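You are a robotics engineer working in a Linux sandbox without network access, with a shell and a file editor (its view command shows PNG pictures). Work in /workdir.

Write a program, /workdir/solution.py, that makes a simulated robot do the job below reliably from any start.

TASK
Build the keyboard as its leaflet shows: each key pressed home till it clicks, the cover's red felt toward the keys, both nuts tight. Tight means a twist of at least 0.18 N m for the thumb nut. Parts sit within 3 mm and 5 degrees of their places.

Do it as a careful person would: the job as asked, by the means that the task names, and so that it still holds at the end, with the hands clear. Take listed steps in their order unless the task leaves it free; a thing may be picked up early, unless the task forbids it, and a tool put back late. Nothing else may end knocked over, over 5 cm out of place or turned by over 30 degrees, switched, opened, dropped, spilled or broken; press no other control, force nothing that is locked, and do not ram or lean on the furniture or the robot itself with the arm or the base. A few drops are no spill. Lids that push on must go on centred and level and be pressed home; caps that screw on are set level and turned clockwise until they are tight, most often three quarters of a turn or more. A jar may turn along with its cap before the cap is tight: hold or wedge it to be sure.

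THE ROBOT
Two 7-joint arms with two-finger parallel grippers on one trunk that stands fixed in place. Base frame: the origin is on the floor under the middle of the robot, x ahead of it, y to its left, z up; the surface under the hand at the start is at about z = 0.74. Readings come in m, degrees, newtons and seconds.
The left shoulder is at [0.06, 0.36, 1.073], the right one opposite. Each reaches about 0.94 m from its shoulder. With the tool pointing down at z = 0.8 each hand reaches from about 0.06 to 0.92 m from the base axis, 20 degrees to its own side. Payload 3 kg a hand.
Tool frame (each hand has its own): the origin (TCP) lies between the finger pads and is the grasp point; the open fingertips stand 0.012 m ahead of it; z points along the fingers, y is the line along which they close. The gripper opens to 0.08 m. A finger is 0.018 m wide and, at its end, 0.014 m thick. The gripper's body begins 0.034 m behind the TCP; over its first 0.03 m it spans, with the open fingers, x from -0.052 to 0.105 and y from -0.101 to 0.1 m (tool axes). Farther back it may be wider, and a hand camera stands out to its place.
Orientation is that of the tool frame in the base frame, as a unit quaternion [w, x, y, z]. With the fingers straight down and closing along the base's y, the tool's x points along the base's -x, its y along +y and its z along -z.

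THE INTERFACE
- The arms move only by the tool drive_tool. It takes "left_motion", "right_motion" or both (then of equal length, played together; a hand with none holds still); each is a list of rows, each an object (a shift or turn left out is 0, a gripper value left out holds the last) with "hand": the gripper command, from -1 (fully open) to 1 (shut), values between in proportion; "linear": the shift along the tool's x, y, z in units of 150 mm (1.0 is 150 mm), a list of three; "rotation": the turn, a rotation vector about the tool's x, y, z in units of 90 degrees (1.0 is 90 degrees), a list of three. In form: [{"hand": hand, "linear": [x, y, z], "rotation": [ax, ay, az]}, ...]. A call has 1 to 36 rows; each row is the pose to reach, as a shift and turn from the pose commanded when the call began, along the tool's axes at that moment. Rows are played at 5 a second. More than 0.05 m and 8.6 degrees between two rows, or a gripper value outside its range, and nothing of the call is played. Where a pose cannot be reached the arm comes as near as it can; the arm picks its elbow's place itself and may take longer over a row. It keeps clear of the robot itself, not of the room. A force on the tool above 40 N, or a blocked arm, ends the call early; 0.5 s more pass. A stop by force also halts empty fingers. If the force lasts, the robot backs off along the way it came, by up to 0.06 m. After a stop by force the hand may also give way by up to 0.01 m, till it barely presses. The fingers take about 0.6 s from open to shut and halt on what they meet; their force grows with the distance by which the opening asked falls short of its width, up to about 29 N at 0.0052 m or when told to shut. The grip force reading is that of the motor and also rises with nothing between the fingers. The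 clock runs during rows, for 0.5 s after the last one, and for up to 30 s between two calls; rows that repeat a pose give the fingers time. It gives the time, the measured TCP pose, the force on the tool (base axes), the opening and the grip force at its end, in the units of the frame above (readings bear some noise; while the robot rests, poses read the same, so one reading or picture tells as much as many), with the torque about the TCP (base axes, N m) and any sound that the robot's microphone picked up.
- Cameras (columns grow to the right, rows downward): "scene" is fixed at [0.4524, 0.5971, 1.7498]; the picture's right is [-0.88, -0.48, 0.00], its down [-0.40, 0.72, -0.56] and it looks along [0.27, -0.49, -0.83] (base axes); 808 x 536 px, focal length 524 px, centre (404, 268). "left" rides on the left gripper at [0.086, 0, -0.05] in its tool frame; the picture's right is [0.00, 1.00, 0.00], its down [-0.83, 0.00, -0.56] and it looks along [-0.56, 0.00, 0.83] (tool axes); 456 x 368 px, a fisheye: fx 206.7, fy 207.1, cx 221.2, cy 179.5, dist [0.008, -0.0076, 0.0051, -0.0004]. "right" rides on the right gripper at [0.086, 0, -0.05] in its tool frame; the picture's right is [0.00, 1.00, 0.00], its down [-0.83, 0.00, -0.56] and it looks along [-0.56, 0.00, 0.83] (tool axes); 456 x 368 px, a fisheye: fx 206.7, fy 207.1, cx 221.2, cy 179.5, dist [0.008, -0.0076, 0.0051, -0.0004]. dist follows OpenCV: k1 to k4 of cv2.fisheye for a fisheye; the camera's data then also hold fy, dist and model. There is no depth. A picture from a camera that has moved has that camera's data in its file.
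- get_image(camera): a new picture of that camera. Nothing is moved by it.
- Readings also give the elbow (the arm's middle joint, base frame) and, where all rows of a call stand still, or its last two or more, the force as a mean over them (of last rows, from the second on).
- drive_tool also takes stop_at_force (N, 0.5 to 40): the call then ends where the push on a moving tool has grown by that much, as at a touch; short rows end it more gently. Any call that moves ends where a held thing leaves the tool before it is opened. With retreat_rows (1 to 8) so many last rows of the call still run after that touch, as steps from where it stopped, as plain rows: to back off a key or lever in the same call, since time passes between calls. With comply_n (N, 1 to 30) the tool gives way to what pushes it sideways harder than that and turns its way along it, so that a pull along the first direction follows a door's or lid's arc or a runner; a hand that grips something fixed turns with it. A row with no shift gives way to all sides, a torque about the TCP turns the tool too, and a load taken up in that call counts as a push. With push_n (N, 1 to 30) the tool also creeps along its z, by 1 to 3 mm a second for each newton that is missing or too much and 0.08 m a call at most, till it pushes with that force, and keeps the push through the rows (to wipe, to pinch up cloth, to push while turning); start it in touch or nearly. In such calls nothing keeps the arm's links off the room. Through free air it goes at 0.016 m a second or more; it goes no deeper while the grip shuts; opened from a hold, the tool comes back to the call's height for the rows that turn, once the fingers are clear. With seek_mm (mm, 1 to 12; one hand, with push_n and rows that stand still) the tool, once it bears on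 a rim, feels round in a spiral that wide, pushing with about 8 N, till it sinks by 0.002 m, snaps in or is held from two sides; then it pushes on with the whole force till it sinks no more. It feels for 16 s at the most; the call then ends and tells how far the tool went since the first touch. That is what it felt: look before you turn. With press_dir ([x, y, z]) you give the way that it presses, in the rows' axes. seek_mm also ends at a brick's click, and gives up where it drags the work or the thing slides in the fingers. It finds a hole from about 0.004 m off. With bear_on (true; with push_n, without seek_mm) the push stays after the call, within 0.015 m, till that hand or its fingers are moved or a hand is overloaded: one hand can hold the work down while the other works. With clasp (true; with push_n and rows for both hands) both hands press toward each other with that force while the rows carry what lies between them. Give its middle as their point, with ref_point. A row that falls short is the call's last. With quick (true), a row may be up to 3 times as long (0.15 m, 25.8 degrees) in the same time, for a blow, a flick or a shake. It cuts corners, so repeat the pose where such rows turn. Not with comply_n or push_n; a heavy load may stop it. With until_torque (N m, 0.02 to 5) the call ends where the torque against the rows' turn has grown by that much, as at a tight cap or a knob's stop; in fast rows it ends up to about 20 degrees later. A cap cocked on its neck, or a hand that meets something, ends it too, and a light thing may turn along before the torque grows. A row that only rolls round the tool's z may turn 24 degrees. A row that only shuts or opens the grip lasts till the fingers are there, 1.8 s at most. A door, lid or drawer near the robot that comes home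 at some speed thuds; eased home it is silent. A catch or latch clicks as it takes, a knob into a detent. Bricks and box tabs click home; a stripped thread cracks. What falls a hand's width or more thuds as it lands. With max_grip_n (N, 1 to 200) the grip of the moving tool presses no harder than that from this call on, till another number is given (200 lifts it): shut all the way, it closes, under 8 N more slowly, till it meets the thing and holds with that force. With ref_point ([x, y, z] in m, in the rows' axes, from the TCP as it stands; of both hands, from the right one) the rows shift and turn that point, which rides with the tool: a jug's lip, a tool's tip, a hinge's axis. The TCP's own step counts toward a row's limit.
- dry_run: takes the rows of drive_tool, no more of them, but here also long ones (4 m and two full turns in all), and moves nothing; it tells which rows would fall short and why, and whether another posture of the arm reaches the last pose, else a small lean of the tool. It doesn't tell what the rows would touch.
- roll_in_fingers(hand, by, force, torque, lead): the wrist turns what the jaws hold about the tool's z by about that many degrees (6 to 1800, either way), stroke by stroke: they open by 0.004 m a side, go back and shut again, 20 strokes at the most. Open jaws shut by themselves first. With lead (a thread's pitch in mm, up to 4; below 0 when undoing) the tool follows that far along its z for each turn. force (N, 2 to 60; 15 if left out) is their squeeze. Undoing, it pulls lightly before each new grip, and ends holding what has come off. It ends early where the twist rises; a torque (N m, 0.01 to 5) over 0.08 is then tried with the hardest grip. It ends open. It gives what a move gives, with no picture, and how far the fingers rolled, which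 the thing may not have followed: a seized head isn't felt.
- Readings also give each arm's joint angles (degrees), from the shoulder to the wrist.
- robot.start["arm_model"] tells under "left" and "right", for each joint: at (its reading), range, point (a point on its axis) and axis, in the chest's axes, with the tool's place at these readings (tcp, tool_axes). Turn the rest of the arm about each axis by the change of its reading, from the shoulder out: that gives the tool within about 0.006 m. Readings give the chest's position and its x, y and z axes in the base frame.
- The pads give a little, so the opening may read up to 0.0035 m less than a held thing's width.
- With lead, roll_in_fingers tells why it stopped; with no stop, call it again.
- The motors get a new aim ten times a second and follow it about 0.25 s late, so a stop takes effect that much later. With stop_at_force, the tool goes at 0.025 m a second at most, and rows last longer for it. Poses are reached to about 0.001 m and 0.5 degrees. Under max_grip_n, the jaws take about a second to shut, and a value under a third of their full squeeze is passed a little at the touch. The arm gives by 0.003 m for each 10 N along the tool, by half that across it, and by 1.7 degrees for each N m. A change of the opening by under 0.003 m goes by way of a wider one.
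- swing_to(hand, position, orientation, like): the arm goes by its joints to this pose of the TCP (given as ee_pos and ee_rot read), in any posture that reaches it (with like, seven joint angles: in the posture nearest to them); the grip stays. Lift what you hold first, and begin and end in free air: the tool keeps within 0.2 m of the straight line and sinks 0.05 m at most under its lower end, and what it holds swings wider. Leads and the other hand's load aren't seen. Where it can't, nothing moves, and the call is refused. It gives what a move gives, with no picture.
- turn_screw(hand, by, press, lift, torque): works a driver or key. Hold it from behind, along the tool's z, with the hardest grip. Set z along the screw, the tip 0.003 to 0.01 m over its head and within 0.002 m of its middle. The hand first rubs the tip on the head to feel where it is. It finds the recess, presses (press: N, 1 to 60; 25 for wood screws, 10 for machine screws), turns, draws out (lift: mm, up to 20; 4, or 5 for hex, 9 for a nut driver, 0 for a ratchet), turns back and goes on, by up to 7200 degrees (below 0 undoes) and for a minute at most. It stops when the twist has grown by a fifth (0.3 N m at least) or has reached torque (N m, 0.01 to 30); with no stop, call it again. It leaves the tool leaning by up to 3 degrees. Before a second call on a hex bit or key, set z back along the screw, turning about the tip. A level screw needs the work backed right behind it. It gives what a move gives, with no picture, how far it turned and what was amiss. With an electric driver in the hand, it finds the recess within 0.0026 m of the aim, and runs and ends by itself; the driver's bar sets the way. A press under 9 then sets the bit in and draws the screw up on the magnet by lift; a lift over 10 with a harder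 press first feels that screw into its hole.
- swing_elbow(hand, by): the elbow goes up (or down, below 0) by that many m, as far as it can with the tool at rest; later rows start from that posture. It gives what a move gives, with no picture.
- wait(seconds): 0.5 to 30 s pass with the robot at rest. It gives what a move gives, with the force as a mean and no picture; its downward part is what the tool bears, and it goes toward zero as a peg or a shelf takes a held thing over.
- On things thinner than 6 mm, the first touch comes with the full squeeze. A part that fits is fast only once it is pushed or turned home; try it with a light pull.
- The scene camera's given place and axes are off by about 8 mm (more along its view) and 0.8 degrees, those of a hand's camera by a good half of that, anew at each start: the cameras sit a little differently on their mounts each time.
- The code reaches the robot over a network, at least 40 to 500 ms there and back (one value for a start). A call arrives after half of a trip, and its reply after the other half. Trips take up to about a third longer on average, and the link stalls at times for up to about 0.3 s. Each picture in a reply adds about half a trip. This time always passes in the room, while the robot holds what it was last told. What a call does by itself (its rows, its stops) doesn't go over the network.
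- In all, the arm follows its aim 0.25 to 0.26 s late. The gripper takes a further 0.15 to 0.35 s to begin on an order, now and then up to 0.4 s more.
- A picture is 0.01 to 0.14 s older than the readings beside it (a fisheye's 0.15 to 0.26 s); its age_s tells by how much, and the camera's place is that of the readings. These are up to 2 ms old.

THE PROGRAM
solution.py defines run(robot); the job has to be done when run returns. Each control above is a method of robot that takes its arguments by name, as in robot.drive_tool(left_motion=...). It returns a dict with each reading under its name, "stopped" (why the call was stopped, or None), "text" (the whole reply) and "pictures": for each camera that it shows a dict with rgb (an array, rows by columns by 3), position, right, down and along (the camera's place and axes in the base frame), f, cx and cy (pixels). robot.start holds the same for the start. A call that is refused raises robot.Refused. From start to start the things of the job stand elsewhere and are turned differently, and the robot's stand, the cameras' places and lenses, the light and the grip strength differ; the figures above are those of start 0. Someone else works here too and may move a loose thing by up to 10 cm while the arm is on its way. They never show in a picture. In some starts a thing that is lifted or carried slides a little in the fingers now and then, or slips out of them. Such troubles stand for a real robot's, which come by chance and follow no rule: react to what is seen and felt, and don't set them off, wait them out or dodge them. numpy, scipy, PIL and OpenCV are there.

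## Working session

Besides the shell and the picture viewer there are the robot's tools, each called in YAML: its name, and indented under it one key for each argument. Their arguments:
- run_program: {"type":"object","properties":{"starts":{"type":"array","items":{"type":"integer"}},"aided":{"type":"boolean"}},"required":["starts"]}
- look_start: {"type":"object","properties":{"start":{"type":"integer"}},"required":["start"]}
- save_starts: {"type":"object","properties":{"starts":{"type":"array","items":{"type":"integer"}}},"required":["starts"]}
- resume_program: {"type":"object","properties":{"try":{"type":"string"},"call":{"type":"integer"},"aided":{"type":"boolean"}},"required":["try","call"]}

Start 0 reads:
time_s: 0.0
left_ee_pos: [0.4083, 0.0429, 1.0554]
left_ee_rot: [0.0, 0.0, 1.0, 0.0]
left_wrist_force: [-0.1, -0.1, -0.4]
left_moment: [-0.01, -0.02, -0.03]
left_width: 0.0802
left_finger_force: 0.1
left_joint angles: [35.0, -12.1, 7.1, 134.5, 1.8, 57.5, 41.0]
left_elbow: [0.0668, 0.343, 1.3976]
right_ee_pos: [0.4714, -0.2841, 1.0849]
right_ee_rot: [0.0, 0.0, 1.0, 0.0]
right_wrist_force: [0.0, -0.4, 0.3]
right_moment: [0.02, 0.04, 0.01]
right_width: 0.08
right_finger_force: 0.1
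right_joint angles: [5.3, -23.2, 4.7, 140.7, 2.1, 62.5, 8.6]
right_elbow: [0.0113, -0.3599, 1.3956]
chest position: [0.0001, -0.0001, 1.073]
chest axes: [[1.0, 0.0004, 0.0], [-0.0004, 1.0, 0.0], [0.0, 0.0, 1.0]]
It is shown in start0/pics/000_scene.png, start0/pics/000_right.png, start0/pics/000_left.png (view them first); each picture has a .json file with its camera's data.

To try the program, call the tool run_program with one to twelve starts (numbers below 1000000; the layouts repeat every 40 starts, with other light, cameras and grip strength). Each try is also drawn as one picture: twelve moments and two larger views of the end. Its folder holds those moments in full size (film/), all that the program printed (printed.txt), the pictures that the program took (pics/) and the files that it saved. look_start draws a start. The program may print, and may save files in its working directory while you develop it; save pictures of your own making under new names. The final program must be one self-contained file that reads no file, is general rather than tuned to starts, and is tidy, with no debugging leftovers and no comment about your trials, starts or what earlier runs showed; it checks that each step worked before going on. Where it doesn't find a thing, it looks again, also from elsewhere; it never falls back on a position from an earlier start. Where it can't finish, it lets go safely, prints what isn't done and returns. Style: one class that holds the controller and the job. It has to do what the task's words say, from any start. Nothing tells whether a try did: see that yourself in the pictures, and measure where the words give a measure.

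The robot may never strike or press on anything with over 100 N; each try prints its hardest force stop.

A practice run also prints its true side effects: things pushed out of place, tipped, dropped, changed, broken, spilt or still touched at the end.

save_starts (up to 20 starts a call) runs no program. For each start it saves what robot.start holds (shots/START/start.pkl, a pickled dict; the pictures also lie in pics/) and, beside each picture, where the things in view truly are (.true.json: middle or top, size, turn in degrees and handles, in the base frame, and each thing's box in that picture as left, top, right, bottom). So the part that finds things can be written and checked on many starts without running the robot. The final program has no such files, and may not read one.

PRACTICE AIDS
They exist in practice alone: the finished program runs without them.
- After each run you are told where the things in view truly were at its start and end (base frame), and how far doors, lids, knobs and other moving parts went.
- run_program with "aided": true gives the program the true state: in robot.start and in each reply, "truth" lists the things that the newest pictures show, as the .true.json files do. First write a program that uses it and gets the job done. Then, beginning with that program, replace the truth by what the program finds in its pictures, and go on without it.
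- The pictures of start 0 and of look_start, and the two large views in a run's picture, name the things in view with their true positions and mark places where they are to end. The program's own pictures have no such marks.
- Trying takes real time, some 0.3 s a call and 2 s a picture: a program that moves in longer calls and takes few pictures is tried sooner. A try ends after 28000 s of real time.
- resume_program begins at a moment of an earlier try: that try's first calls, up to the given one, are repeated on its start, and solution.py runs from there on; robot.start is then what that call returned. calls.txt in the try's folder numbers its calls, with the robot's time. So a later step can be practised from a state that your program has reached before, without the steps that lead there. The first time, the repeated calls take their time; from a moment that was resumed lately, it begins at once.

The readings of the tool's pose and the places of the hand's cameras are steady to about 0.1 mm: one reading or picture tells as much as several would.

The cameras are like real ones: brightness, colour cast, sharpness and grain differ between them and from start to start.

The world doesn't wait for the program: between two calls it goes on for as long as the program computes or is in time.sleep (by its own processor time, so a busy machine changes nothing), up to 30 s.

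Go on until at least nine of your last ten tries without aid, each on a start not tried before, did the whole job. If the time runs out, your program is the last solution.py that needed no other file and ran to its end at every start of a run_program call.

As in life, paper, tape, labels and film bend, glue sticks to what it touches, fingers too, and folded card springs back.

```bash
cd /workdir; ls -laR . | head -50; cat start0/pics/*.json; nproc; free -g; python3 -c "import sys, cv2, numpy, scipy; print(sys.version, cv2.__version__, numpy.__version__, scipy.__version__)"
```

```text
.:
total 16
drwxr-xr-x  4 agent agent 4096 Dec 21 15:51 .
drwxr-xr-x 22 root  root  4096 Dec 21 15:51 ..
drwxr-xr-x  2 agent agent 4096 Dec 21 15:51 pics
drwxr-xr-x  3 agent agent 4096 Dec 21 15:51 start0

./pics:
total 8
drwxr-xr-x 2 agent agent 4096 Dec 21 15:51 .
drwxr-xr-x 4 agent agent 4096 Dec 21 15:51 ..

./start0:
total 12
drwxr-xr-x 3 agent agent 4096 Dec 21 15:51 .
drwxr-xr-x 4 agent agent 4096 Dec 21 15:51 ..
drwxr-xr-x 2 agent agent 4096 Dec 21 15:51 pics

./start0/pics:
total 1076
drwxr-xr-x 2 agent agent   4096 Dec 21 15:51 .
drwxr-xr-x 3 agent agent   4096 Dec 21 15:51 ..
-rw-r--r-- 1 agent agent    271 Jan  1  1970 000_left.json
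-rw-r--r-- 1 agent agent 233111 Jan  1  1970 000_left.png
-rw-r--r-- 1 agent agent    272 Jan  1  1970 000_right.json
-rw-r--r-- 1 agent agent 231715 Jan  1  1970 000_right.png
-rw-r--r-- 1 agent agent    198 Jan  1  1970 000_scene.json
-rw-r--r-- 1 agent agent 612168 Jan  1  1970 000_scene.png
{"position": [0.3219, 0.0429, 1.105], "right": [-0.0004, 1.0, 0.0005], "down": [0.8273, -0.0001, 0.5618], "along": [0.5618, 0.0006, -0.8273], "f": 206.7, "cx": 221.2, "cy": 179.5, "fy": 207.1, "dist": [0.008, -0.0076, 0.0051, -0.0004], "model": "fisheye", "age_s": 0.187}{"position": [0.3855, -0.2826, 1.1348], "right": [-0.0007, 1.0, 0.0001], "down": [0.8273, 0.0005, 0.5617], "along": [0.5617, 0.0005, -0.8273], "f": 206.7, "cx": 221.2, "cy": 179.5, "fy": 207.1, "dist": [0.008, -0.0076, 0.0051, -0.0004], "model": "fisheye", "age_s": 0.176}{"position": [0.4524, 0.5971, 1.7498], "right": [-0.8765, -0.4814, 0.0], "down": [-0.3981, 0.7249, -0.5622], "along": [0.2706, -0.4928, -0.827], "f": 524.4, "cx": 404.0, "cy": 268.0, "age_s": 0.075}2
               total        used        free      shared  buff/cache   available
Mem:               3           0           3           0           0           3
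Swap:              0           0           0
3.13.15 (main, Aug  5 2026, 12:25:43) [GCC 15.3.0] 4.12.0 2.3.5 1.16.1
```

View /workdir/start0/pics/000_scene.png

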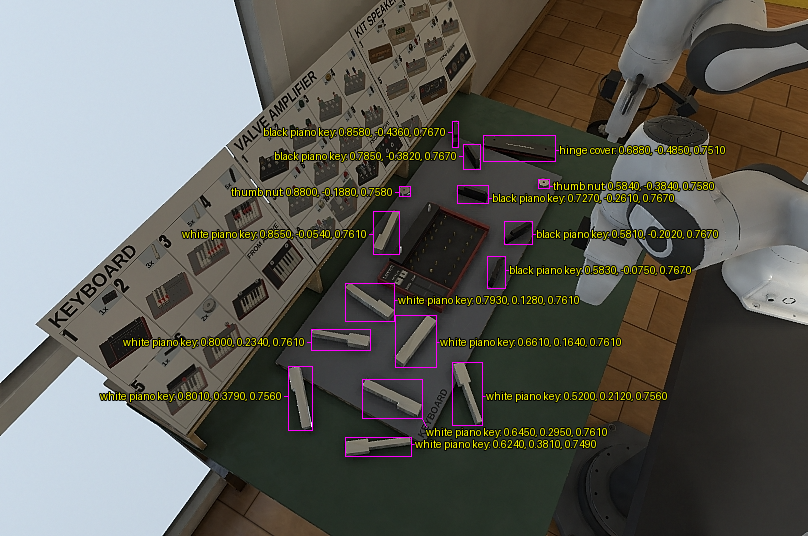

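View /workdir/start0/pics/000_right.png

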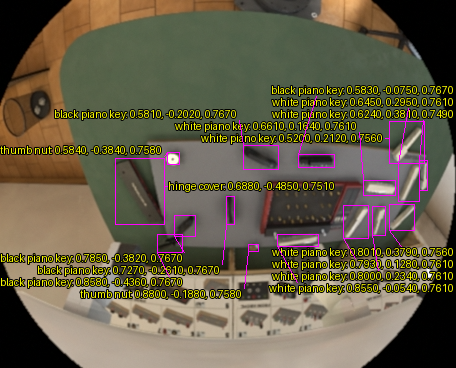

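View /workdir/start0/pics/000_left.png

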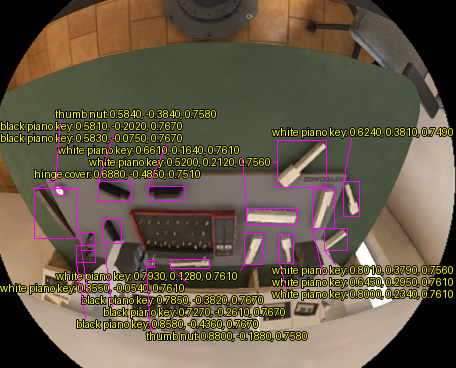

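save_starts:
  starts: [0,1,2,3,4,5,6,7,8,9,10,11,12,13,14,15,16,17,18,19]

```text
shots/0: start.pkl, pics/000_scene.true.json, pics/000_right.true.json, pics/000_left.true.json
shots/1: start.pkl, pics/000_scene.true.json, pics/000_right.true.json, pics/000_left.true.json
shots/2: start.pkl, pics/000_scene.true.json, pics/000_right.true.json, pics/000_left.true.json
shots/3: start.pkl, pics/000_scene.true.json, pics/000_right.true.json, pics/000_left.true.json
shots/4: start.pkl, pics/000_scene.true.json, pics/000_right.true.json, pics/000_left.true.json
shots/5: start.pkl, pics/000_scene.true.json, pics/000_right.true.json, pics/000_left.true.json
shots/6: start.pkl, pics/000_scene.true.json, pics/000_right.true.json, pics/000_left.true.json
shots/7: start.pkl, pics/000_scene.true.json, pics/000_right.true.json, pics/000_left.true.json
shots/8: start.pkl, pics/000_scene.true.json, pics/000_right.true.json, pics/000_left.true.json
shots/9: start.pkl, pics/000_scene.true.json, pics/000_right.true.json, pics/000_left.true.json
shots/10: start.pkl, pics/000_scene.true.json, pics/000_right.true.json, pics/000_left.true.json
shots/11: start.pkl, pics/000_scene.true.json, pics/000_right.true.json, pics/000_left.true.json
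shots/12: start.pkl, pics/000_scene.true.json, pics/000_right.true.json, pics/000_left.true.json
shots/13: start.pkl, pics/000_scene.true.json, pics/000_right.true.json, pics/000_left.true.json
shots/14: start.pkl, pics/000_scene.true.json, pics/000_right.true.json, pics/000_left.true.json
shots/15: start.pkl, pics/000_scene.true.json, pics/000_right.true.json, pics/000_left.true.json
shots/16: start.pkl, pics/000_scene.true.json, pics/000_right.true.json, pics/000_left.true.json
shots/17: start.pkl, pics/000_scene.true.json, pics/000_right.true.json, pics/000_left.true.json
shots/18: start.pkl, pics/000_scene.true.json, pics/000_right.true.json, pics/000_left.true.json
shots/19: start.pkl, pics/000_scene.true.json, pics/000_right.true.json, pics/000_left.true.json
```

```bash
cd /workdir; ls -R shots/0; python3 -c "
import json,pickle
d=json.load(open('shots/0/pics/000_scene.true.json'))
print(json.dumps(d,indent=None)[:6000])
s=pickle.load(open('shots/0/start.pkl','rb'))
for k,v in s.items():
    if k=='pictures':
        for c,p in v.items(): print(c,{a:(b.shape if a=='rgb' else b) for a,b in p.items()})
    else: print(k,v)
"
```

```text
shots/0:
pics
start.pkl

shots/0/pics:
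000_left.json
000_left.png
000_left.true.json
000_right.json
000_right.png
000_right.true.json
000_scene.json
000_scene.png
000_scene.true.json
{"time_s": 0.0, "things": [{"name": "hinge cover", "centre": [0.688, -0.485, 0.751], "size": [0.191, 0.048, 0.01], "yaw": -163.0, "tilt": 7, "foot_top_z": [0.74, 0.763], "box": [483, 135, 555, 161]}, {"name": "white piano key", "centre": [0.801, 0.379, 0.756], "size": [0.022, 0.12, 0.018], "yaw": 44.0, "tilt": 8, "foot_top_z": [0.739, 0.772], "box": [288, 366, 312, 430]}, {"name": "white piano key", "centre": [0.624, 0.381, 0.749], "size": [0.022, 0.12, 0.018], "yaw": 126.0, "tilt": 0, "foot_top_z": [0.74, 0.758], "box": [345, 437, 411, 456]}, {"name": "white piano key", "centre": [0.645, 0.295, 0.761], "size": [0.022, 0.12, 0.018], "yaw": -87.0, "tilt": 0, "foot_top_z": [0.752, 0.77], "box": [362, 379, 422, 418]}, {"name": "white piano key", "centre": [0.793, 0.128, 0.761], "size": [0.022, 0.12, 0.018], "yaw": -99.0, "tilt": 0, "foot_top_z": [0.752, 0.77], "box": [345, 283, 394, 321]}, {"name": "white piano key", "centre": [0.52, 0.212, 0.756], "size": [0.022, 0.12, 0.018], "yaw": 47.0, "tilt": 9, "foot_top_z": [0.739, 0.773], "box": [452, 362, 482, 425]}, {"name": "white piano key", "centre": [0.8, 0.234, 0.761], "size": [0.022, 0.12, 0.018], "yaw": -72.0, "tilt": 0, "foot_top_z": [0.752, 0.77], "box": [311, 329, 370, 350]}, {"name": "white piano key", "centre": [0.855, -0.054, 0.761], "size": [0.022, 0.12, 0.018], "yaw": -170.0, "tilt": 0, "foot_top_z": [0.752, 0.77], "box": [373, 211, 399, 254]}, {"name": "white piano key", "centre": [0.661, 0.164, 0.761], "size": [0.022, 0.12, 0.018], "yaw": 174.0, "tilt": 0, "foot_top_z": [0.752, 0.77], "box": [395, 315, 436, 367]}, {"name": "black piano key", "centre": [0.785, -0.382, 0.767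], "size": [0.012, 0.077, 0.03], "yaw": -130.0, "tilt": 0, "foot_top_z": [0.752, 0.781], "box": [463, 144, 480, 169]}, {"name": "black piano key", "centre": [0.583, -0.075, 0.767], "size": [0.012, 0.077, 0.03], "yaw": -176.0, "tilt": 0, "foot_top_z": [0.752, 0.781], "box": [487, 256, 505, 288]}, {"name": "black piano key", "centre": [0.727, -0.261, 0.767], "size": [0.012, 0.077, 0.03], "yaw": -85.0, "tilt": 0, "foot_top_z": [0.752, 0.781], "box": [457, 185, 488, 203]}, {"name": "black piano key", "centre": [0.581, -0.202, 0.767], "size": [0.012, 0.077, 0.03], "yaw": -27.0, "tilt": 0, "foot_top_z": [0.752, 0.781], "box": [504, 221, 532, 244]}, {"name": "black piano key", "centre": [0.858, -0.436, 0.767], "size": [0.012, 0.077, 0.03], "yaw": 27.0, "tilt": 0, "foot_top_z": [0.752, 0.781], "box": [452, 121, 458, 147]}, {"name": "thumb nut", "centre": [0.88, -0.188, 0.758], "size": [0.026, 0.026, 0.013], "yaw": -55.0, "tilt": 0, "foot_top_z": [0.752, 0.765], "box": [399, 186, 410, 196]}, {"name": "thumb nut", "centre": [0.584, -0.384, 0.758], "size": [0.026, 0.026, 0.013], "yaw": -10.0, "tilt": 0, "foot_top_z": [0.752, 0.765], "box": [538, 179, 549, 188]}]}
stopped None
text time_s: 0.0
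left_ee_pos: [0.4083, 0.0429, 1.0554]
left_ee_rot: [0.0, 0.0, 1.0, 0.0]
left_wrist_force: [-0.1, -0.1, -0.4]
left_moment: [-0.01, -0.02, -0.03]
left_width: 0.0802
left_finger_force: 0.1
left_joint angles: [35.0, -12.1, 7.1, 134.5, 1.8, 57.5, 41.0]
left_elbow: [0.0668, 0.343, 1.3976]
right_ee_pos: [0.4714, -0.2841, 1.0849]
right_ee_rot: [0.0, 0.0, 1.0, 0.0]
right_wrist_force: [0.0, -0.4, 0.3]
right_moment: [0.02, 0.04, 0.01]
right_width: 0.08
right_finger_force: 0.1
right_joint angles: [5.3, -23.2, 4.7, 140.7, 2.1, 62.5, 8.6]
right_elbow: [0.0113, -0.3599, 1.3956]
chest position: [0.0001, -0.0001, 1.073]
chest axes: [[1.0, 0.0004, 0.0], [-0.0004, 1.0, 0.0], [0.0, 0.0, 1.0]]
time_s 0.0
left_ee_pos [0.4083, 0.0429, 1.0554]
left_ee_rot [0.0, 0.0, 1.0, 0.0]
left_wrist_force [-0.1, -0.1, -0.4]
left_moment [-0.01, -0.02, -0.03]
left_width 0.0802
left_finger_force 0.1
left_joint angles [35.0, -12.1, 7.1, 134.5, 1.8, 57.5, 41.0]
left_elbow [0.0668, 0.343, 1.3976]
right_ee_pos [0.4714, -0.2841, 1.0849]
right_ee_rot [0.0, 0.0, 1.0, 0.0]
right_wrist_force [0.0, -0.4, 0.3]
right_moment [0.02, 0.04, 0.01]
right_width 0.08
right_finger_force 0.1
right_joint angles [5.3, -23.2, 4.7, 140.7, 2.1, 62.5, 8.6]
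right_elbow [0.0113, -0.3599, 1.3956]
chest position [0.0001, -0.0001, 1.073]
chest axes [[1.0, 0.0004, 0.0], [-0.0004, 1.0, 0.0], [0.0, 0.0, 1.0]]
scene {'position': array([0.4524, 0.5971, 1.7498]), 'right': array([-0.8765, -0.4814,  0.    ]), 'down': array([-0.3981,  0.7249, -0.5622]), 'along': array([ 0.2706, -0.4928, -0.827 ]), 'f': 524.4, 'cx': 404.0, 'cy': 268.0, 'age_s': 0.075, 'rgb': (536, 808, 3)}
right {'position': array([ 0.3855, -0.2826,  1.1348]), 'right': array([-7.e-04,  1.e+00,  1.e-04]), 'down': array([8.273e-01, 5.000e-04, 5.617e-01]), 'along': array([ 5.617e-01,  5.000e-04, -8.273e-01]), 'f': 206.7, 'cx': 221.2, 'cy': 179.5, 'fy': 207.1, 'dist': array([ 0.008 , -0.0076,  0.0051, -0.0004]), 'model': 'fisheye', 'age_s': 0.176, 'rgb': (368, 456, 3)}
left {'position': array([0.3219, 0.0429, 1.105 ]), 'right': array([-4.e-04,  1.e+00,  5.e-04]), 'down': array([ 8.273e-01, -1.000e-04,  5.618e-01]), 'along': array([ 5.618e-01,  6.000e-04, -8.273e-01]), 'f': 206.7, 'cx': 221.2, 'cy': 179.5, 'fy': 207.1, 'dist': array([ 0.008 , -0.0076,  0.0051, -0.0004]), 'model': 'fisheye', 'age_s': 0.187, 'rgb': (368, 456, 3)}
arm_model {'left': {'at': [34.98, -12.12, 7.08, 134.51, 1.76, 57.53, 40.98], 'range': [[-164.0, 164.0], [-99.0, 99.0], [-164.0, 164.0], [6.0, 174.0], [-164.0, 164.0], [-33.0, 179.0], [-209.0, 119.0]], 'point': [[0.06, 0.36, 0.0], [0.06, 0.36, 0.0], [0.0056, 0.398, 0.309], [0.0654, 0.3438, 0.3261], [0.3418, 0.1005, 0.1896], [0.3418, 0.1005, 0.1896], [0.4083, 0.0428, 0.0826]], 'axis': [[0.0, 0.0, -1.0], [0.5733, 0.8194, 0.0], [0.172, -0.1204, -0.9777], [0.6677, 0.744, 0.0259], [-0.6371, 0.5531, 0.5368], [0.6556, 0.7551, 0.0], [0.0, 0.0, 1.0]], 'slides': [False, False, False, False, False, False, False], 'tcp': [0.4083, 0.0428, -0.0174], 'tool_axes': [[-1.0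, -0.0003, 0.0], [-0.0003, 1.0, 0.0], [0.0, 0.0, -1.0]]}, 'right': {'at': [5.28, -23.23, 4.74, 140.65, 2.1, 62.52, 8.64], 'range': [[-164.0, 164.0], [-99.0, 99.0], [-164.0, 164.0], [6.0, 174.0], [-164.0, 164.0], [-33.0, 179.0], [-209.0, 119.0]], 'point': [[0.06, -0.36, 0.0], [0.06, -0.36, 0.0], [-0.0641, -0.3715, 0.2904], [0.0105, -0.3577, 0.3228], [0.3844, -0.2977, 0.2188], [0.3844, -0.2977, 0.2188], [0.4714, -0.2844, 0.1118]], 'axis': [[0.0, 0.0, 1.0], [-0.0921, 0.9958, 0.0], [-0.3928, -0.0363, 0.9189], [-0.1673, 0.9854, -0.0326], [0.8771, 0.1337, -0.4614], [-0.1507, 0.9886, 0.0], [0.0, 0.0, -1.0]], 'slides': [False, False, False, False, False, False, False], 'tcp': [0.4714, -0.2844, 0.0118], 'tool_axes': [[-1.0, -0.0004, 0.0], [-0.0004, 1.0, 0.0], [0.0, 0.0, -1.0]]}}
```

View /workdir/shots/0/pics/000_scene.png

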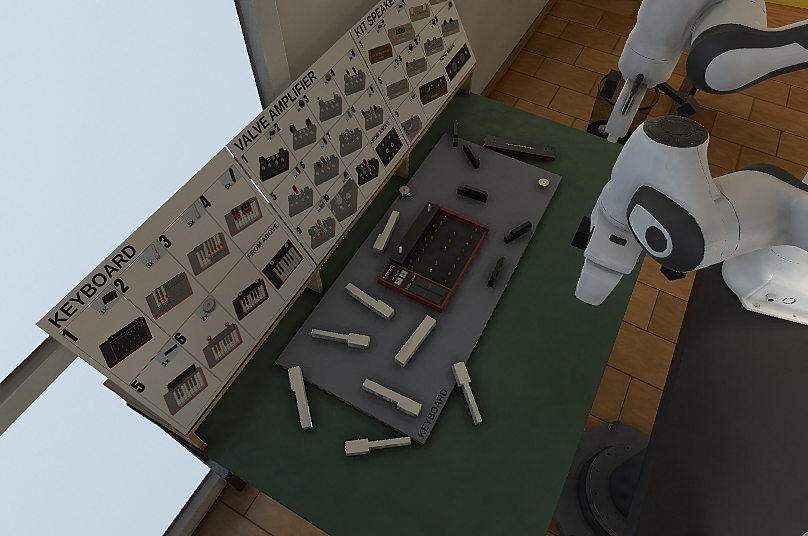

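```bash
cd /workdir; mkdir -p v; python3 -c "
import cv2,numpy as np
im=cv2.imread('shots/0/pics/000_scene.png')
cv2.imwrite('v/a.png',cv2.resize(im[140:460,30:340],None,fx=4,fy=4,interpolation=cv2.INTER_CUBIC))
cv2.imwrite('v/b.png',cv2.resize(im[110:470,270:580],None,fx=4,fy=4,interpolation=cv2.INTER_CUBIC))
ims=[cv2.imread(f'shots/{i}/pics/000_scene.png') for i in range(1,7)]
cv2.imwrite('v/c.png',np.vstack([np.hstack(ims[i:i+2]) for i in (0,2,4)]))
"
```

```text
(no output)
```

View /workdir/v/a.png

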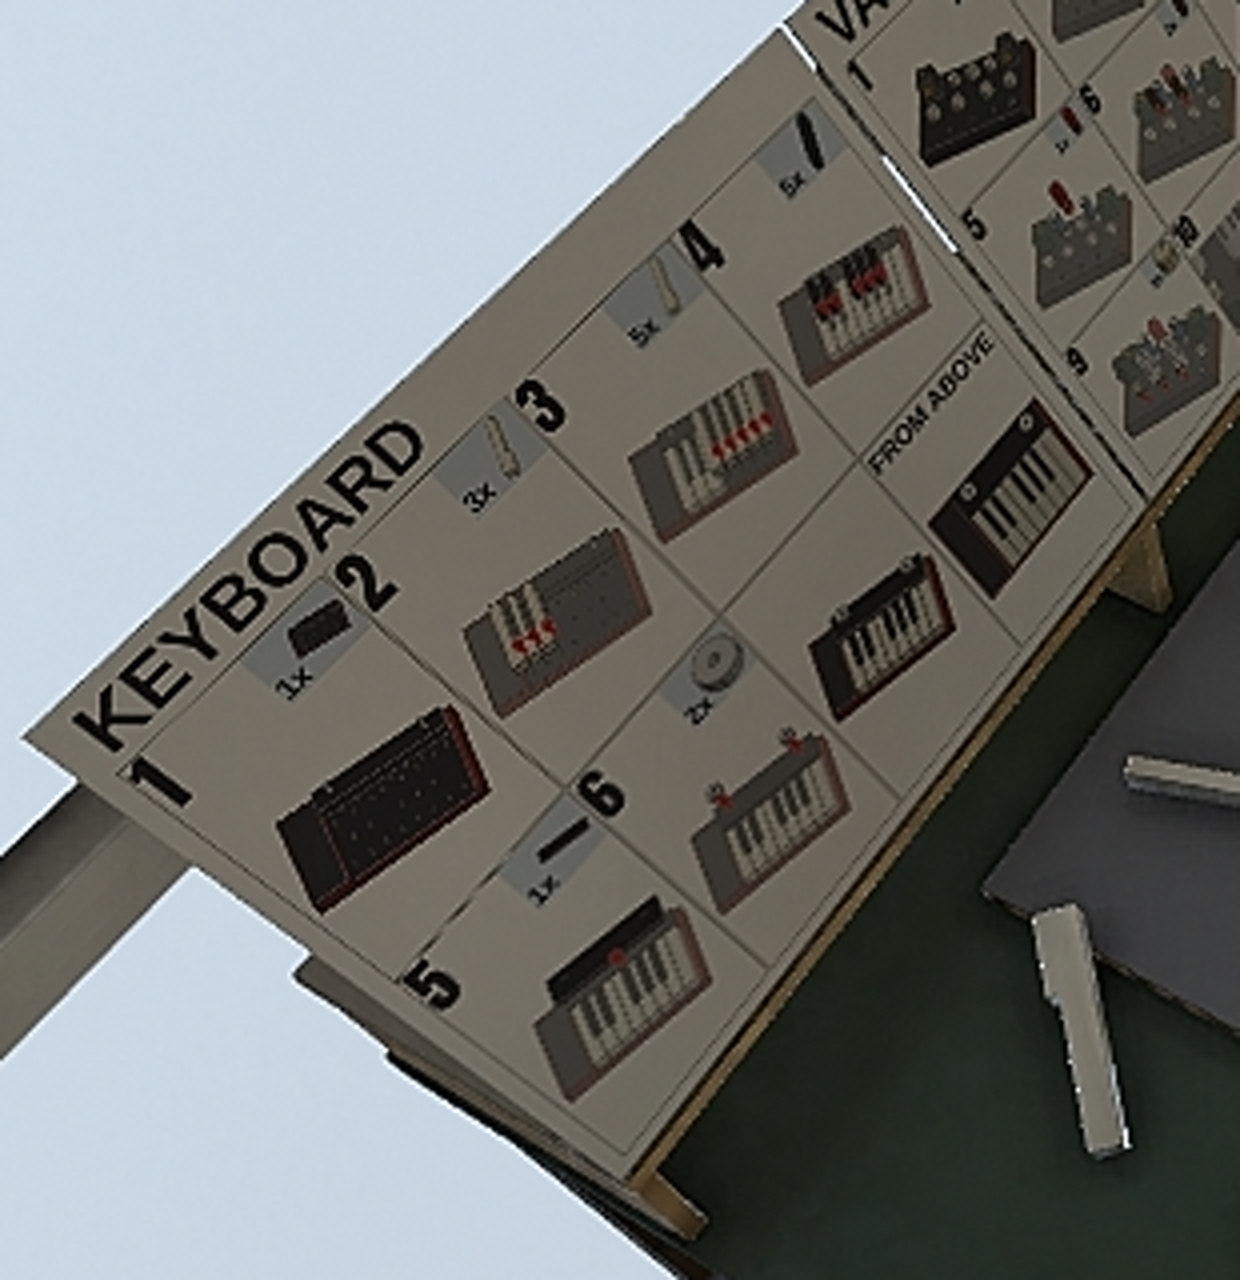

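View /workdir/v/b.png

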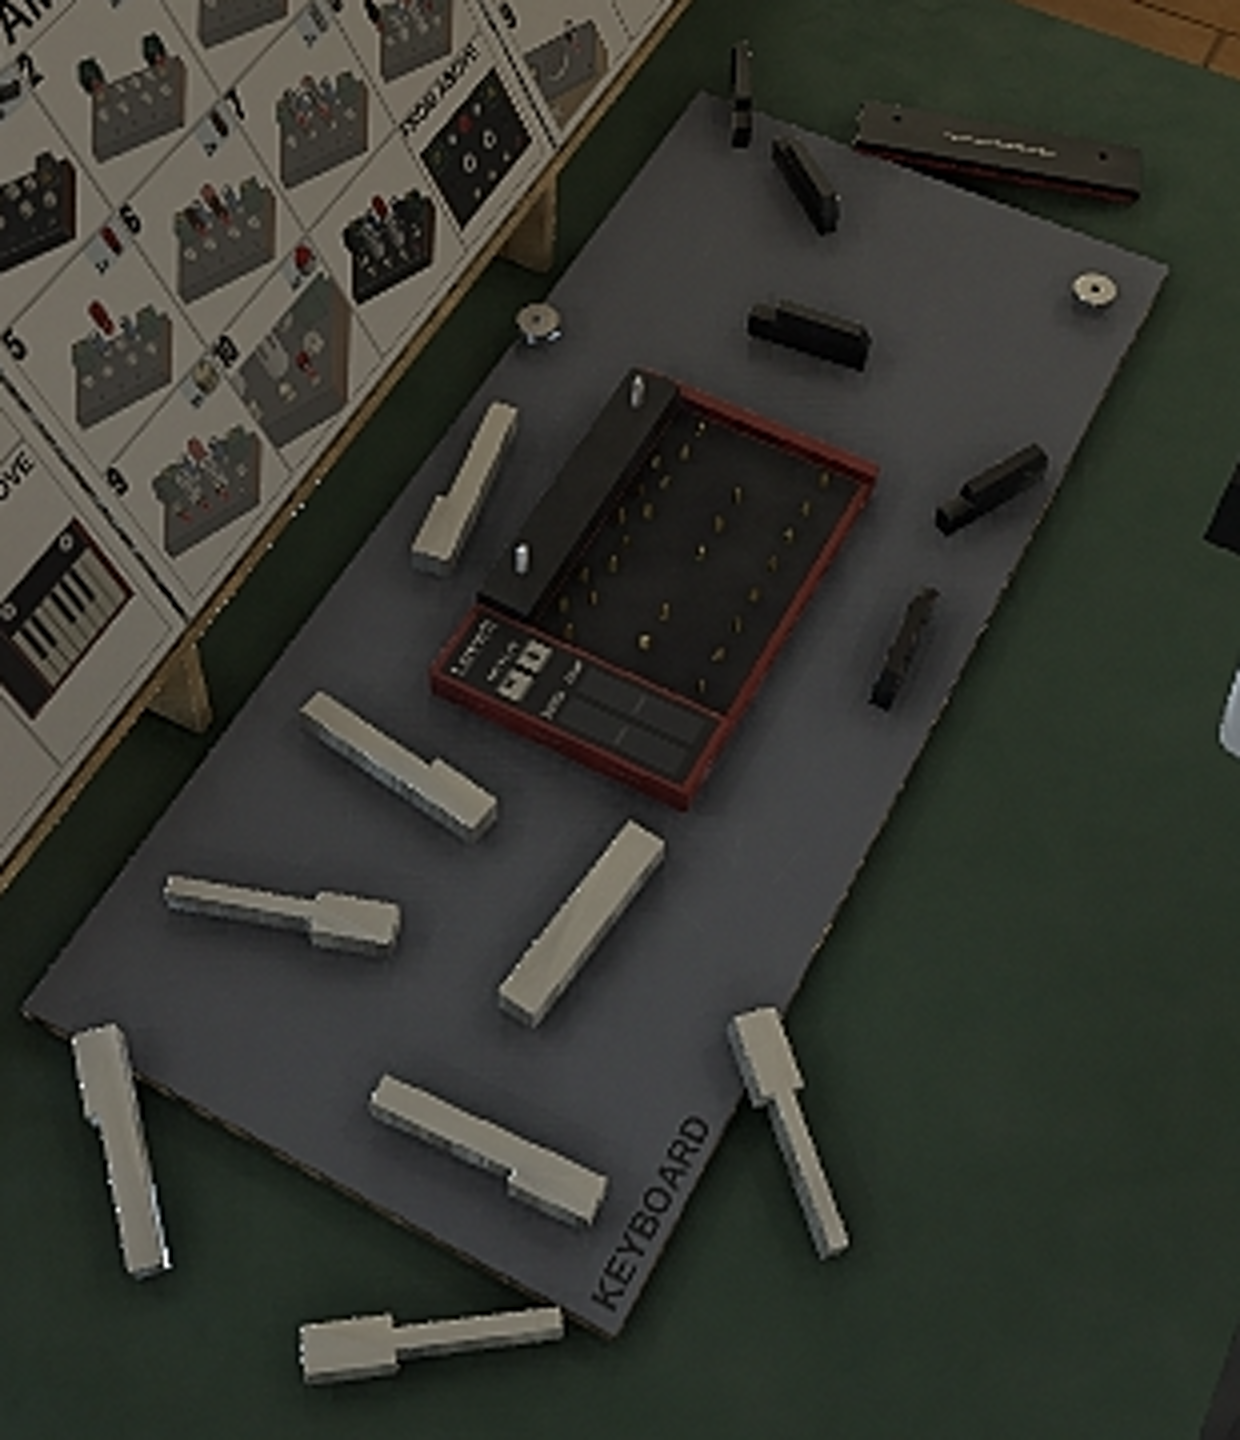

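View /workdir/v/c.png

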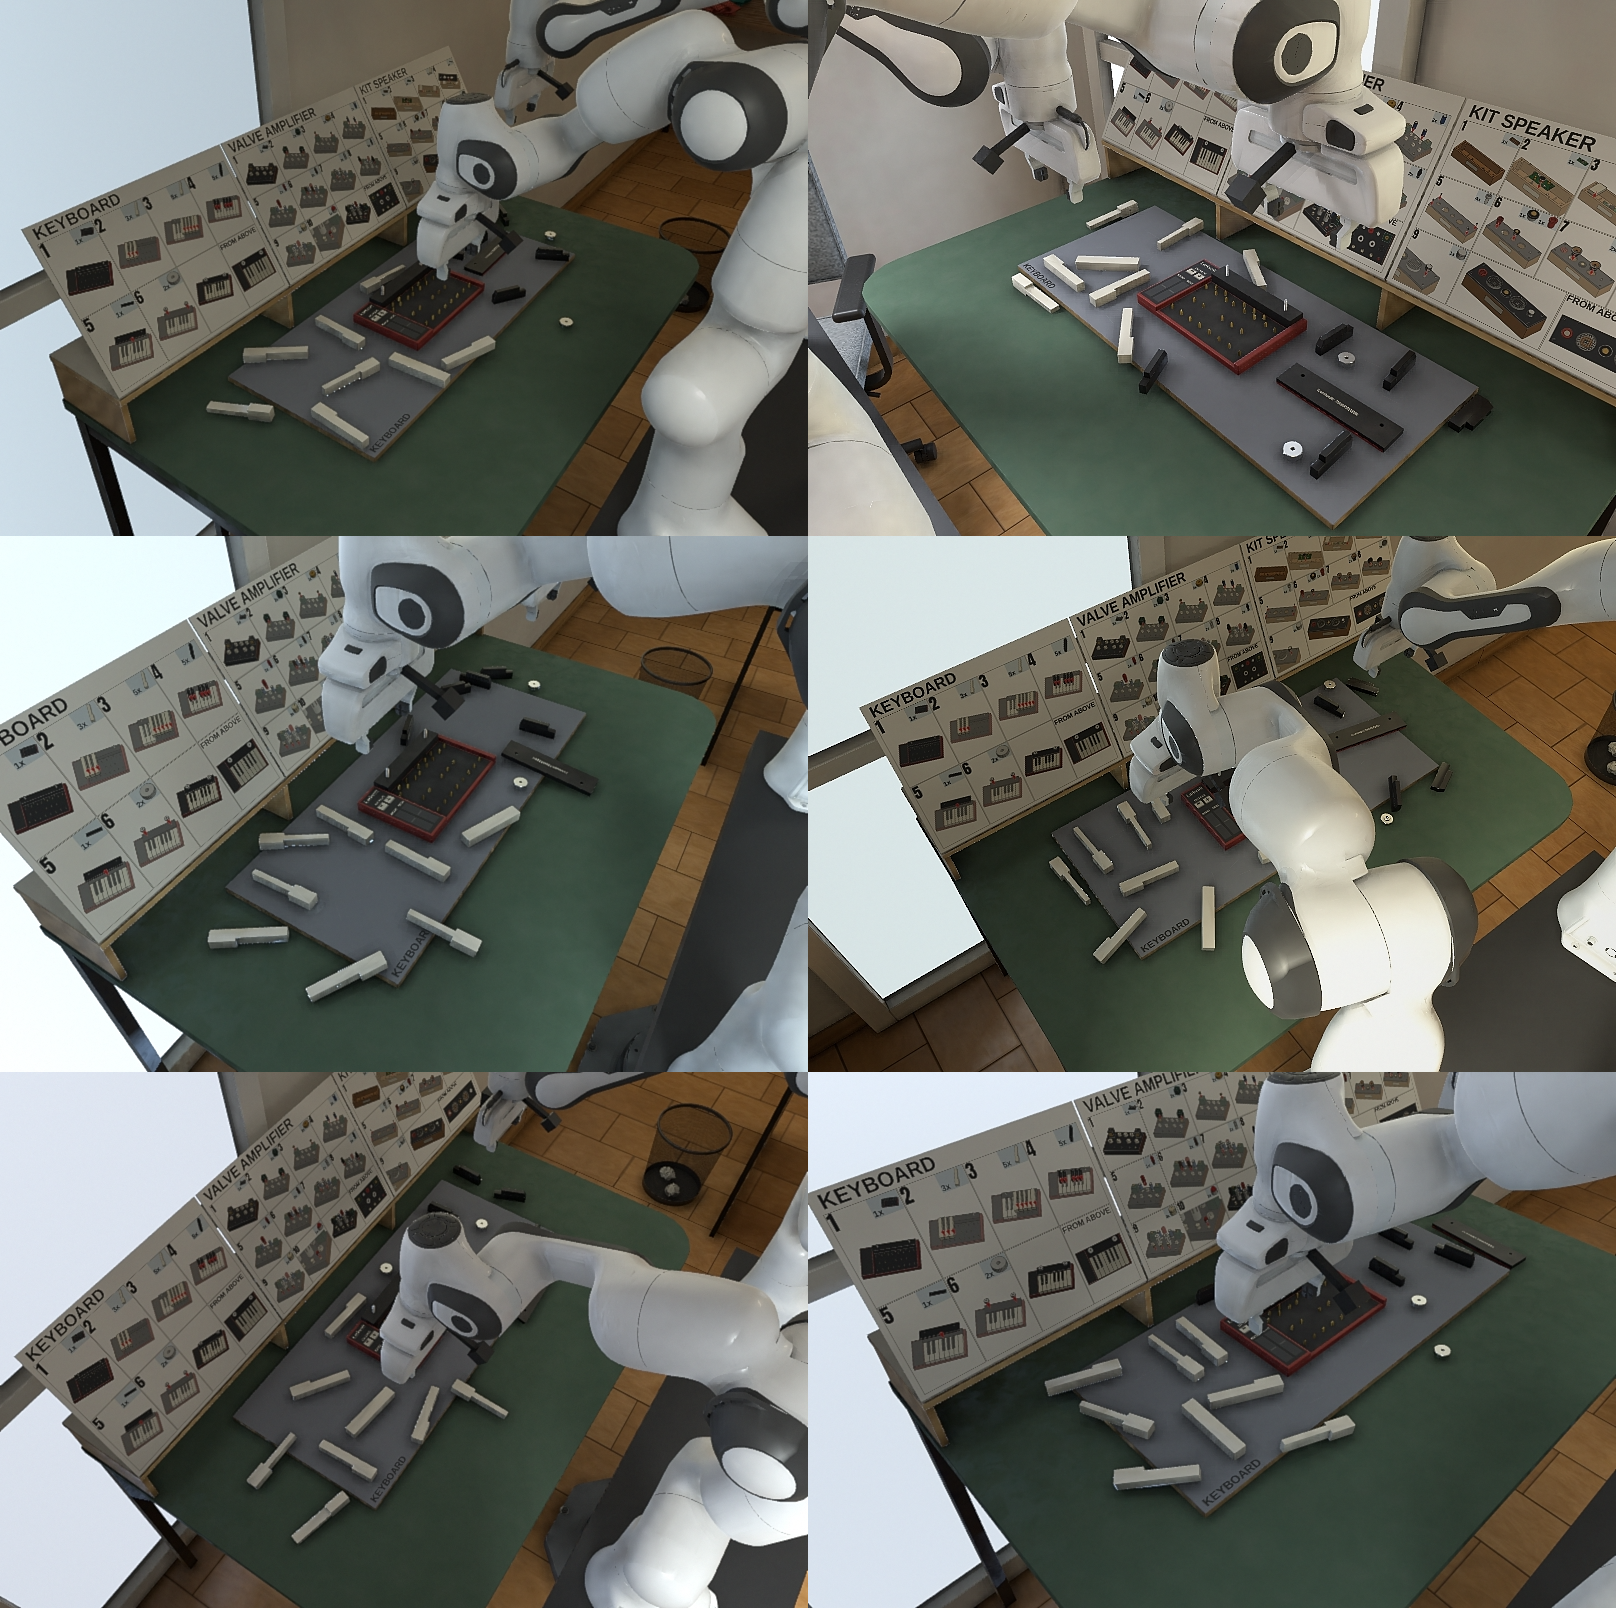

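save_starts:
  starts: [20,21,22,23,24,25,26,27,28,29,30,31,32,33,34,35,36,37,38,39]

```text
shots/20: start.pkl, pics/000_scene.true.json, pics/000_right.true.json, pics/000_left.true.json
shots/21: start.pkl, pics/000_scene.true.json, pics/000_right.true.json, pics/000_left.true.json
shots/22: start.pkl, pics/000_scene.true.json, pics/000_right.true.json, pics/000_left.true.json
shots/23: start.pkl, pics/000_scene.true.json, pics/000_right.true.json, pics/000_left.true.json
shots/24: start.pkl, pics/000_scene.true.json, pics/000_right.true.json, pics/000_left.true.json
shots/25: start.pkl, pics/000_scene.true.json, pics/000_right.true.json, pics/000_left.true.json
shots/26: start.pkl, pics/000_scene.true.json, pics/000_right.true.json, pics/000_left.true.json
shots/27: start.pkl, pics/000_scene.true.json, pics/000_right.true.json, pics/000_left.true.json
shots/28: start.pkl, pics/000_scene.true.json, pics/000_right.true.json, pics/000_left.true.json
shots/29: start.pkl, pics/000_scene.true.json, pics/000_right.true.json, pics/000_left.true.json
shots/30: start.pkl, pics/000_scene.true.json, pics/000_right.true.json, pics/000_left.true.json
shots/31: start.pkl, pics/000_scene.true.json, pics/000_right.true.json, pics/000_left.true.json
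shots/32: start.pkl, pics/000_scene.true.json, pics/000_right.true.json, pics/000_left.true.json
shots/33: start.pkl, pics/000_scene.true.json, pics/000_right.true.json, pics/000_left.true.json
shots/34: start.pkl, pics/000_scene.true.json, pics/000_right.true.json, pics/000_left.true.json
shots/35: start.pkl, pics/000_scene.true.json, pics/000_right.true.json, pics/000_left.true.json
shots/36: start.pkl, pics/000_scene.true.json, pics/000_right.true.json, pics/000_left.true.json
shots/37: start.pkl, pics/000_scene.true.json, pics/000_right.true.json, pics/000_left.true.json
shots/38: start.pkl, pics/000_scene.true.json, pics/000_right.true.json, pics/000_left.true.json
shots/39: start.pkl, pics/000_scene.true.json, pics/000_right.true.json, pics/000_left.true.json
```

```bash
cd /workdir; cat > stats.py <<'E'
import json,pickle,numpy as np,collections
allp=collections.defaultdict(list)
for i in range(40):
    th={}
    for c in ('scene','left','right'):
        for t in json.load(open(f'shots/{i}/pics/000_{c}.true.json'))['things']:
            th[(t['name'],tuple(t['centre']))]=t
    s=pickle.load(open(f'shots/{i}/start.pkl','rb'))
    cnt=collections.Counter(k[0] for k in th)
    print(i,list(cnt.values()),s['left_ee_pos'],s['right_ee_pos'],s['chest position'],s['pictures']['scene']['position'],s['pictures']['left']['f'],s['pictures']['right']['f'],s['pictures']['left']['rgb'].shape)
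    for t in th.values(): allp[t['name']].append(t['centre']+[t['tilt']]+t['foot_top_z']+t['size'])
for k,v in allp.items():
    v=np.array(v);print(k,len(v),v.min(0),v.max(0)); print(sorted(collections.Counter(v[:,3]).items()))
E
python3 stats.py
```

```text
0 [1, 8, 5, 2] [0.4083, 0.0429, 1.0554] [0.4714, -0.2841, 1.0849] [0.0001, -0.0001, 1.073] [0.4524 0.5971 1.7498] 206.7 206.7 (368, 456, 3)
1 [1, 8, 5, 2] [0.5124, 0.2328, 0.9983] [0.6539, -0.2457, 1.0796] [0.0002, -0.0002, 1.0731] [-0.0126  1.1491  1.661 ] 206.7 206.7 (368, 456, 3)
2 [1, 8, 5, 2] [0.4836, 0.0372, 1.0287] [0.5633, -0.3647, 1.1009] [-0.0001, 0.0, 1.073] [ 0.0776 -0.7494  1.4586] 206.7 206.7 (368, 456, 3)
3 [1, 8, 5, 2] [0.6188, 0.2797, 1.0748] [0.6036, -0.2346, 1.0289] [0.0002, -0.0001, 1.0731] [0.2457 0.834  1.5786] 206.7 206.7 (368, 456, 3)
4 [1, 8, 5, 2] [0.578, 0.2205, 1.062] [0.6219, -0.2876, 1.0248] [-0.0001, 0.0001, 1.073] [-0.0302  0.6438  2.0089] 206.7 206.7 (368, 456, 3)
5 [1, 8, 5, 2] [0.5134, 0.3119, 1.0519] [0.6631, -0.2122, 1.0442] [0.0, -0.0001, 1.0731] [0.1926 0.8708 2.0547] 206.7 206.7 (368, 456, 3)
6 [1, 8, 5, 2] [0.529, 0.2252, 1.0017] [0.5981, -0.2916, 1.0467] [-0.0, 0.0001, 1.073] [0.119  0.7062 1.5335] 206.7 206.7 (368, 456, 3)
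7 [1, 8, 5, 2] [0.5865, 0.2833, 1.0073] [0.4795, -0.207, 1.0769] [0.0001, 0.0001, 1.073] [0.518  1.001  1.5052] 206.7 206.7 (368, 456, 3)
8 [1, 8, 5, 2] [0.6303, 0.1965, 1.0937] [0.6226, -0.2626, 1.0922] [0.0, 0.0002, 1.073] [-0.1633  0.9918  1.6844] 206.7 206.7 (368, 456, 3)
9 [1, 8, 5, 2] [0.5683, 0.2994, 1.0857] [0.5223, -0.1576, 1.0658] [-0.0001, 0.0, 1.073] [0.1185 0.7393 1.66  ] 206.7 206.7 (368, 456, 3)
10 [1, 8, 5, 2] [0.5411, 0.2194, 1.059] [0.5908, -0.2746, 1.0089] [0.0001, 0.0, 1.0731] [0.4373 0.9738 1.4233] 206.7 206.7 (368, 456, 3)
11 [1, 8, 5, 2] [0.5836, 0.2817, 1.076] [0.604, -0.2754, 1.0907] [0.0, 0.0, 1.073] [0.1953 0.7109 1.6421] 206.7 206.7 (368, 456, 3)
12 [1, 8, 5, 2] [0.4067, 0.0566, 1.0771] [0.4785, -0.2515, 0.999] [-0.0, 0.0001, 1.0729] [0.0809 0.755  1.4413] 206.7 206.7 (368, 456, 3)
13 [1, 8, 5, 2] [0.528, 0.1065, 1.0212] [0.6013, -0.3467, 1.0063] [-0.0003, -0.0001, 1.0729] [0.3561 0.2609 1.9264] 206.7 206.7 (368, 456, 3)
14 [1, 8, 5, 2] [0.5908, 0.1668, 1.0575] [0.5767, -0.3371, 1.0365] [-0.0001, 0.0, 1.0732] [-0.0132  0.7497  1.4266] 206.7 206.7 (368, 456, 3)
15 [1, 8, 5, 2] [0.6593, 0.1893, 1.0466] [0.4837, -0.3083, 1.0381] [0.0001, -0.0003, 1.0732] [0.3195 0.8508 1.5421] 206.7 206.7 (368, 456, 3)
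16 [1, 8, 5, 2] [0.5678, 0.1437, 1.0103] [0.5756, -0.354, 1.0072] [-0.0, 0.0001, 1.073] [-0.192   0.8392  2.3107] 206.7 206.7 (368, 456, 3)
17 [1, 8, 5, 2] [0.5008, 0.1678, 1.0087] [0.5963, -0.2501, 1.0624] [-0.0, -0.0002, 1.073] [0.0031 0.802  1.4717] 206.7 206.7 (368, 456, 3)
18 [1, 8, 5, 2] [0.6137, 0.1935, 1.0528] [0.6042, -0.3241, 0.9976] [0.0, 0.0, 1.0729] [-0.1237  0.9715  1.6242] 206.7 206.7 (368, 456, 3)
19 [1, 8, 5, 2] [0.6476, 0.2418, 1.0432] [0.445, -0.2934, 1.0611] [-0.0001, 0.0, 1.0729] [0.0947 0.856  1.4822] 206.7 206.7 (368, 456, 3)
20 [1, 8, 5, 2] [0.518, 0.0939, 1.0138] [0.5113, -0.4067, 1.0421] [0.0001, -0.0, 1.073] [0.4438 0.8134 1.5089] 206.7 206.7 (368, 456, 3)
21 [1, 8, 5, 2] [0.408, 0.0466, 1.0468] [0.4903, -0.2966, 1.0991] [-0.0, 0.0, 1.0731] [0.2866 0.7633 1.5808] 206.7 206.7 (368, 456, 3)
22 [1, 8, 5, 2] [0.5488, 0.2618, 1.0027] [0.64, -0.2328, 1.0122] [0.0001, -0.0, 1.0732] [-0.1037  0.7821  1.4296] 206.7 206.7 (368, 456, 3)
23 [1, 8, 5, 2] [0.6491, 0.1216, 1.028] [0.5051, -0.2938, 1.0196] [0.0002, -0.0, 1.0731] [0.1769 0.7846 1.467 ] 206.7 206.7 (368, 456, 3)
24 [1, 8, 5, 2] [0.642, 0.2142, 1.0967] [0.4181, -0.3227, 1.0002] [-0.0002, 0.0002, 1.073] [0.0829 0.938  2.3108] 206.7 206.7 (368, 456, 3)
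25 [1, 8, 5, 2] [0.4959, 0.2218, 1.0432] [0.4859, -0.1772, 1.0142] [0.0, 0.0, 1.073] [-0.0233 -0.9302  2.2898] 206.7 206.7 (368, 456, 3)
26 [1, 8, 5, 2] [0.4871, 0.2774, 1.0639] [0.5807, -0.2895, 1.0084] [-0.0, -0.0, 1.0729] [-0.063   1.0838  1.6863] 206.7 206.7 (368, 456, 3)
27 [1, 8, 5, 2] [0.4811, 0.0618, 0.9956] [0.5099, -0.2864, 1.0752] [-0.0001, -0.0001, 1.0729] [0.3425 0.8055 1.6045] 206.7 206.7 (368, 456, 3)
28 [1, 8, 5, 2] [0.4788, 0.0781, 1.0384] [0.4864, -0.3296, 1.0138] [-0.0, -0.0002, 1.0729] [0.1984 0.9716 1.805 ] 206.7 206.7 (368, 456, 3)
29 [1, 8, 5, 2] [0.5008, 0.2577, 1.0588] [0.5513, -0.305, 1.083] [-0.0, 0.0, 1.0731] [0.4485 0.937  1.4896] 206.7 206.7 (368, 456, 3)
30 [1, 8, 5, 2] [0.5215, 0.1786, 0.9996] [0.5368, -0.2102, 1.0457] [0.0001, 0.0001, 1.073] [0.4646 0.9381 1.5214] 206.7 206.7 (368, 456, 3)
31 [1, 8, 5, 2] [0.5476, 0.2259, 1.0918] [0.5214, -0.2319, 1.0974] [0.0, 0.0001, 1.0731] [0.057  0.725  1.4606] 206.7 206.7 (368, 456, 3)
32 [1, 8, 5, 2] [0.5472, 0.2882, 0.999] [0.632, -0.2122, 1.0767] [0.0001, -0.0001, 1.0731] [0.1954 0.3991 2.2363] 206.7 206.7 (368, 456, 3)
33 [1, 8, 5, 2] [0.4971, 0.1693, 1.0807] [0.497, -0.2831, 1.0521] [0.0001, -0.0002, 1.0729] [0.1908 0.827  1.4409] 206.7 206.7 (368, 456, 3)
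34 [1, 8, 5, 2] [0.5924, 0.0987, 1.0947] [0.4587, -0.2501, 0.9958] [0.0001, -0.0, 1.073] [ 0.3811 -0.6773  1.7182] 206.7 206.7 (368, 456, 3)
35 [1, 8, 5, 2] [0.4723, 0.2356, 1.0757] [0.4729, -0.2236, 1.0208] [-0.0, 0.0, 1.0731] [ 0.3444 -0.5503  1.7072] 206.7 206.7 (368, 456, 3)
36 [1, 8, 5, 2] [0.6516, 0.2025, 1.1043] [0.6191, -0.2588, 1.0962] [0.0, 0.0002, 1.0731] [0.229  0.6981 1.6187] 206.7 206.7 (368, 456, 3)
37 [1, 8, 5, 2] [0.5117, 0.2611, 1.0762] [0.5039, -0.1414, 1.0575] [0.0, 0.0, 1.0729] [ 0.126  -0.5623  2.01  ] 206.7 206.7 (368, 456, 3)
38 [1, 8, 5, 2] [0.5393, 0.1109, 1.0753] [0.4722, -0.3601, 1.0564] [0.0, 0.0, 1.0728] [0.1877 0.6673 2.0552] 206.7 206.7 (368, 456, 3)
39 [1, 8, 5, 2] [0.6329, 0.1295, 1.0684] [0.4754, -0.2526, 1.0394] [-0.0, -0.0, 1.073] [ 0.1387 -0.5891  1.9864] 206.7 206.7 (368, 456, 3)
hinge cover 40 [ 0.372 -0.485  0.745  0.     0.74   0.75   0.191  0.048  0.01 ] [8.24e-01 4.30e-02 7.57e-01 2.20e+01 7.52e-01 7.73e-01 1.91e-01 4.80e-02
 1.00e-02]
[(np.float64(0.0), 30), (np.float64(5.0), 1), (np.float64(6.0), 2), (np.float64(7.0), 3), (np.float64(10.0), 1), (np.float64(13.0), 1), (np.float64(15.0), 1), (np.float64(22.0), 1)]
white piano key 320 [ 0.453 -0.178  0.749  0.     0.734  0.758  0.022  0.12   0.018] [8.91e-01 5.58e-01 7.62e-01 9.00e+01 7.52e-01 7.84e-01 2.20e-02 1.20e-01
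 1.80e-02]
[(np.float64(0.0), 241), (np.float64(6.0), 6), (np.float64(7.0), 6), (np.float64(8.0), 10), (np.float64(9.0), 11), (np.float64(10.0), 9), (np.float64(11.0), 4), (np.float64(12.0), 2), (np.float64(13.0), 5), (np.float64(14.0), 1), (np.float64(15.0), 2), (np.float64(18.0), 1), (np.float64(24.0), 1), (np.float64(33.0), 1), (np.float64(87.0), 1), (np.float64(90.0), 19)]
black piano key 200 [ 0.466 -0.53   0.746  0.     0.737  0.752  0.012  0.077  0.03 ] [9.17e-01 1.55e-01 7.67e-01 1.04e+02 7.52e-01 7.93e-01 1.20e-02 7.70e-02
 3.00e-02]
[(np.float64(0.0), 170), (np.float64(11.0), 1), (np.float64(12.0), 2), (np.float64(13.0), 3), (np.float64(14.0), 2), (np.float64(15.0), 2), (np.float64(16.0), 1), (np.float64(17.0), 5), (np.float64(19.0), 1), (np.float64(20.0), 1), (np.float64(21.0), 1), (np.float64(90.0), 8), (np.float64(99.0), 1), (np.float64(104.0), 2)]
thumb nut 80 [ 0.404 -0.564  0.746  0.     0.734  0.753  0.026  0.026  0.013] [8.81e-01 1.59e-01 7.58e-01 1.80e+02 7.52e-01 7.70e-01 2.60e-02 2.60e-02
 1.30e-02]
[(np.float64(0.0), 77), (np.float64(59.0), 1), (np.float64(90.0), 1), (np.float64(180.0), 1)]
```

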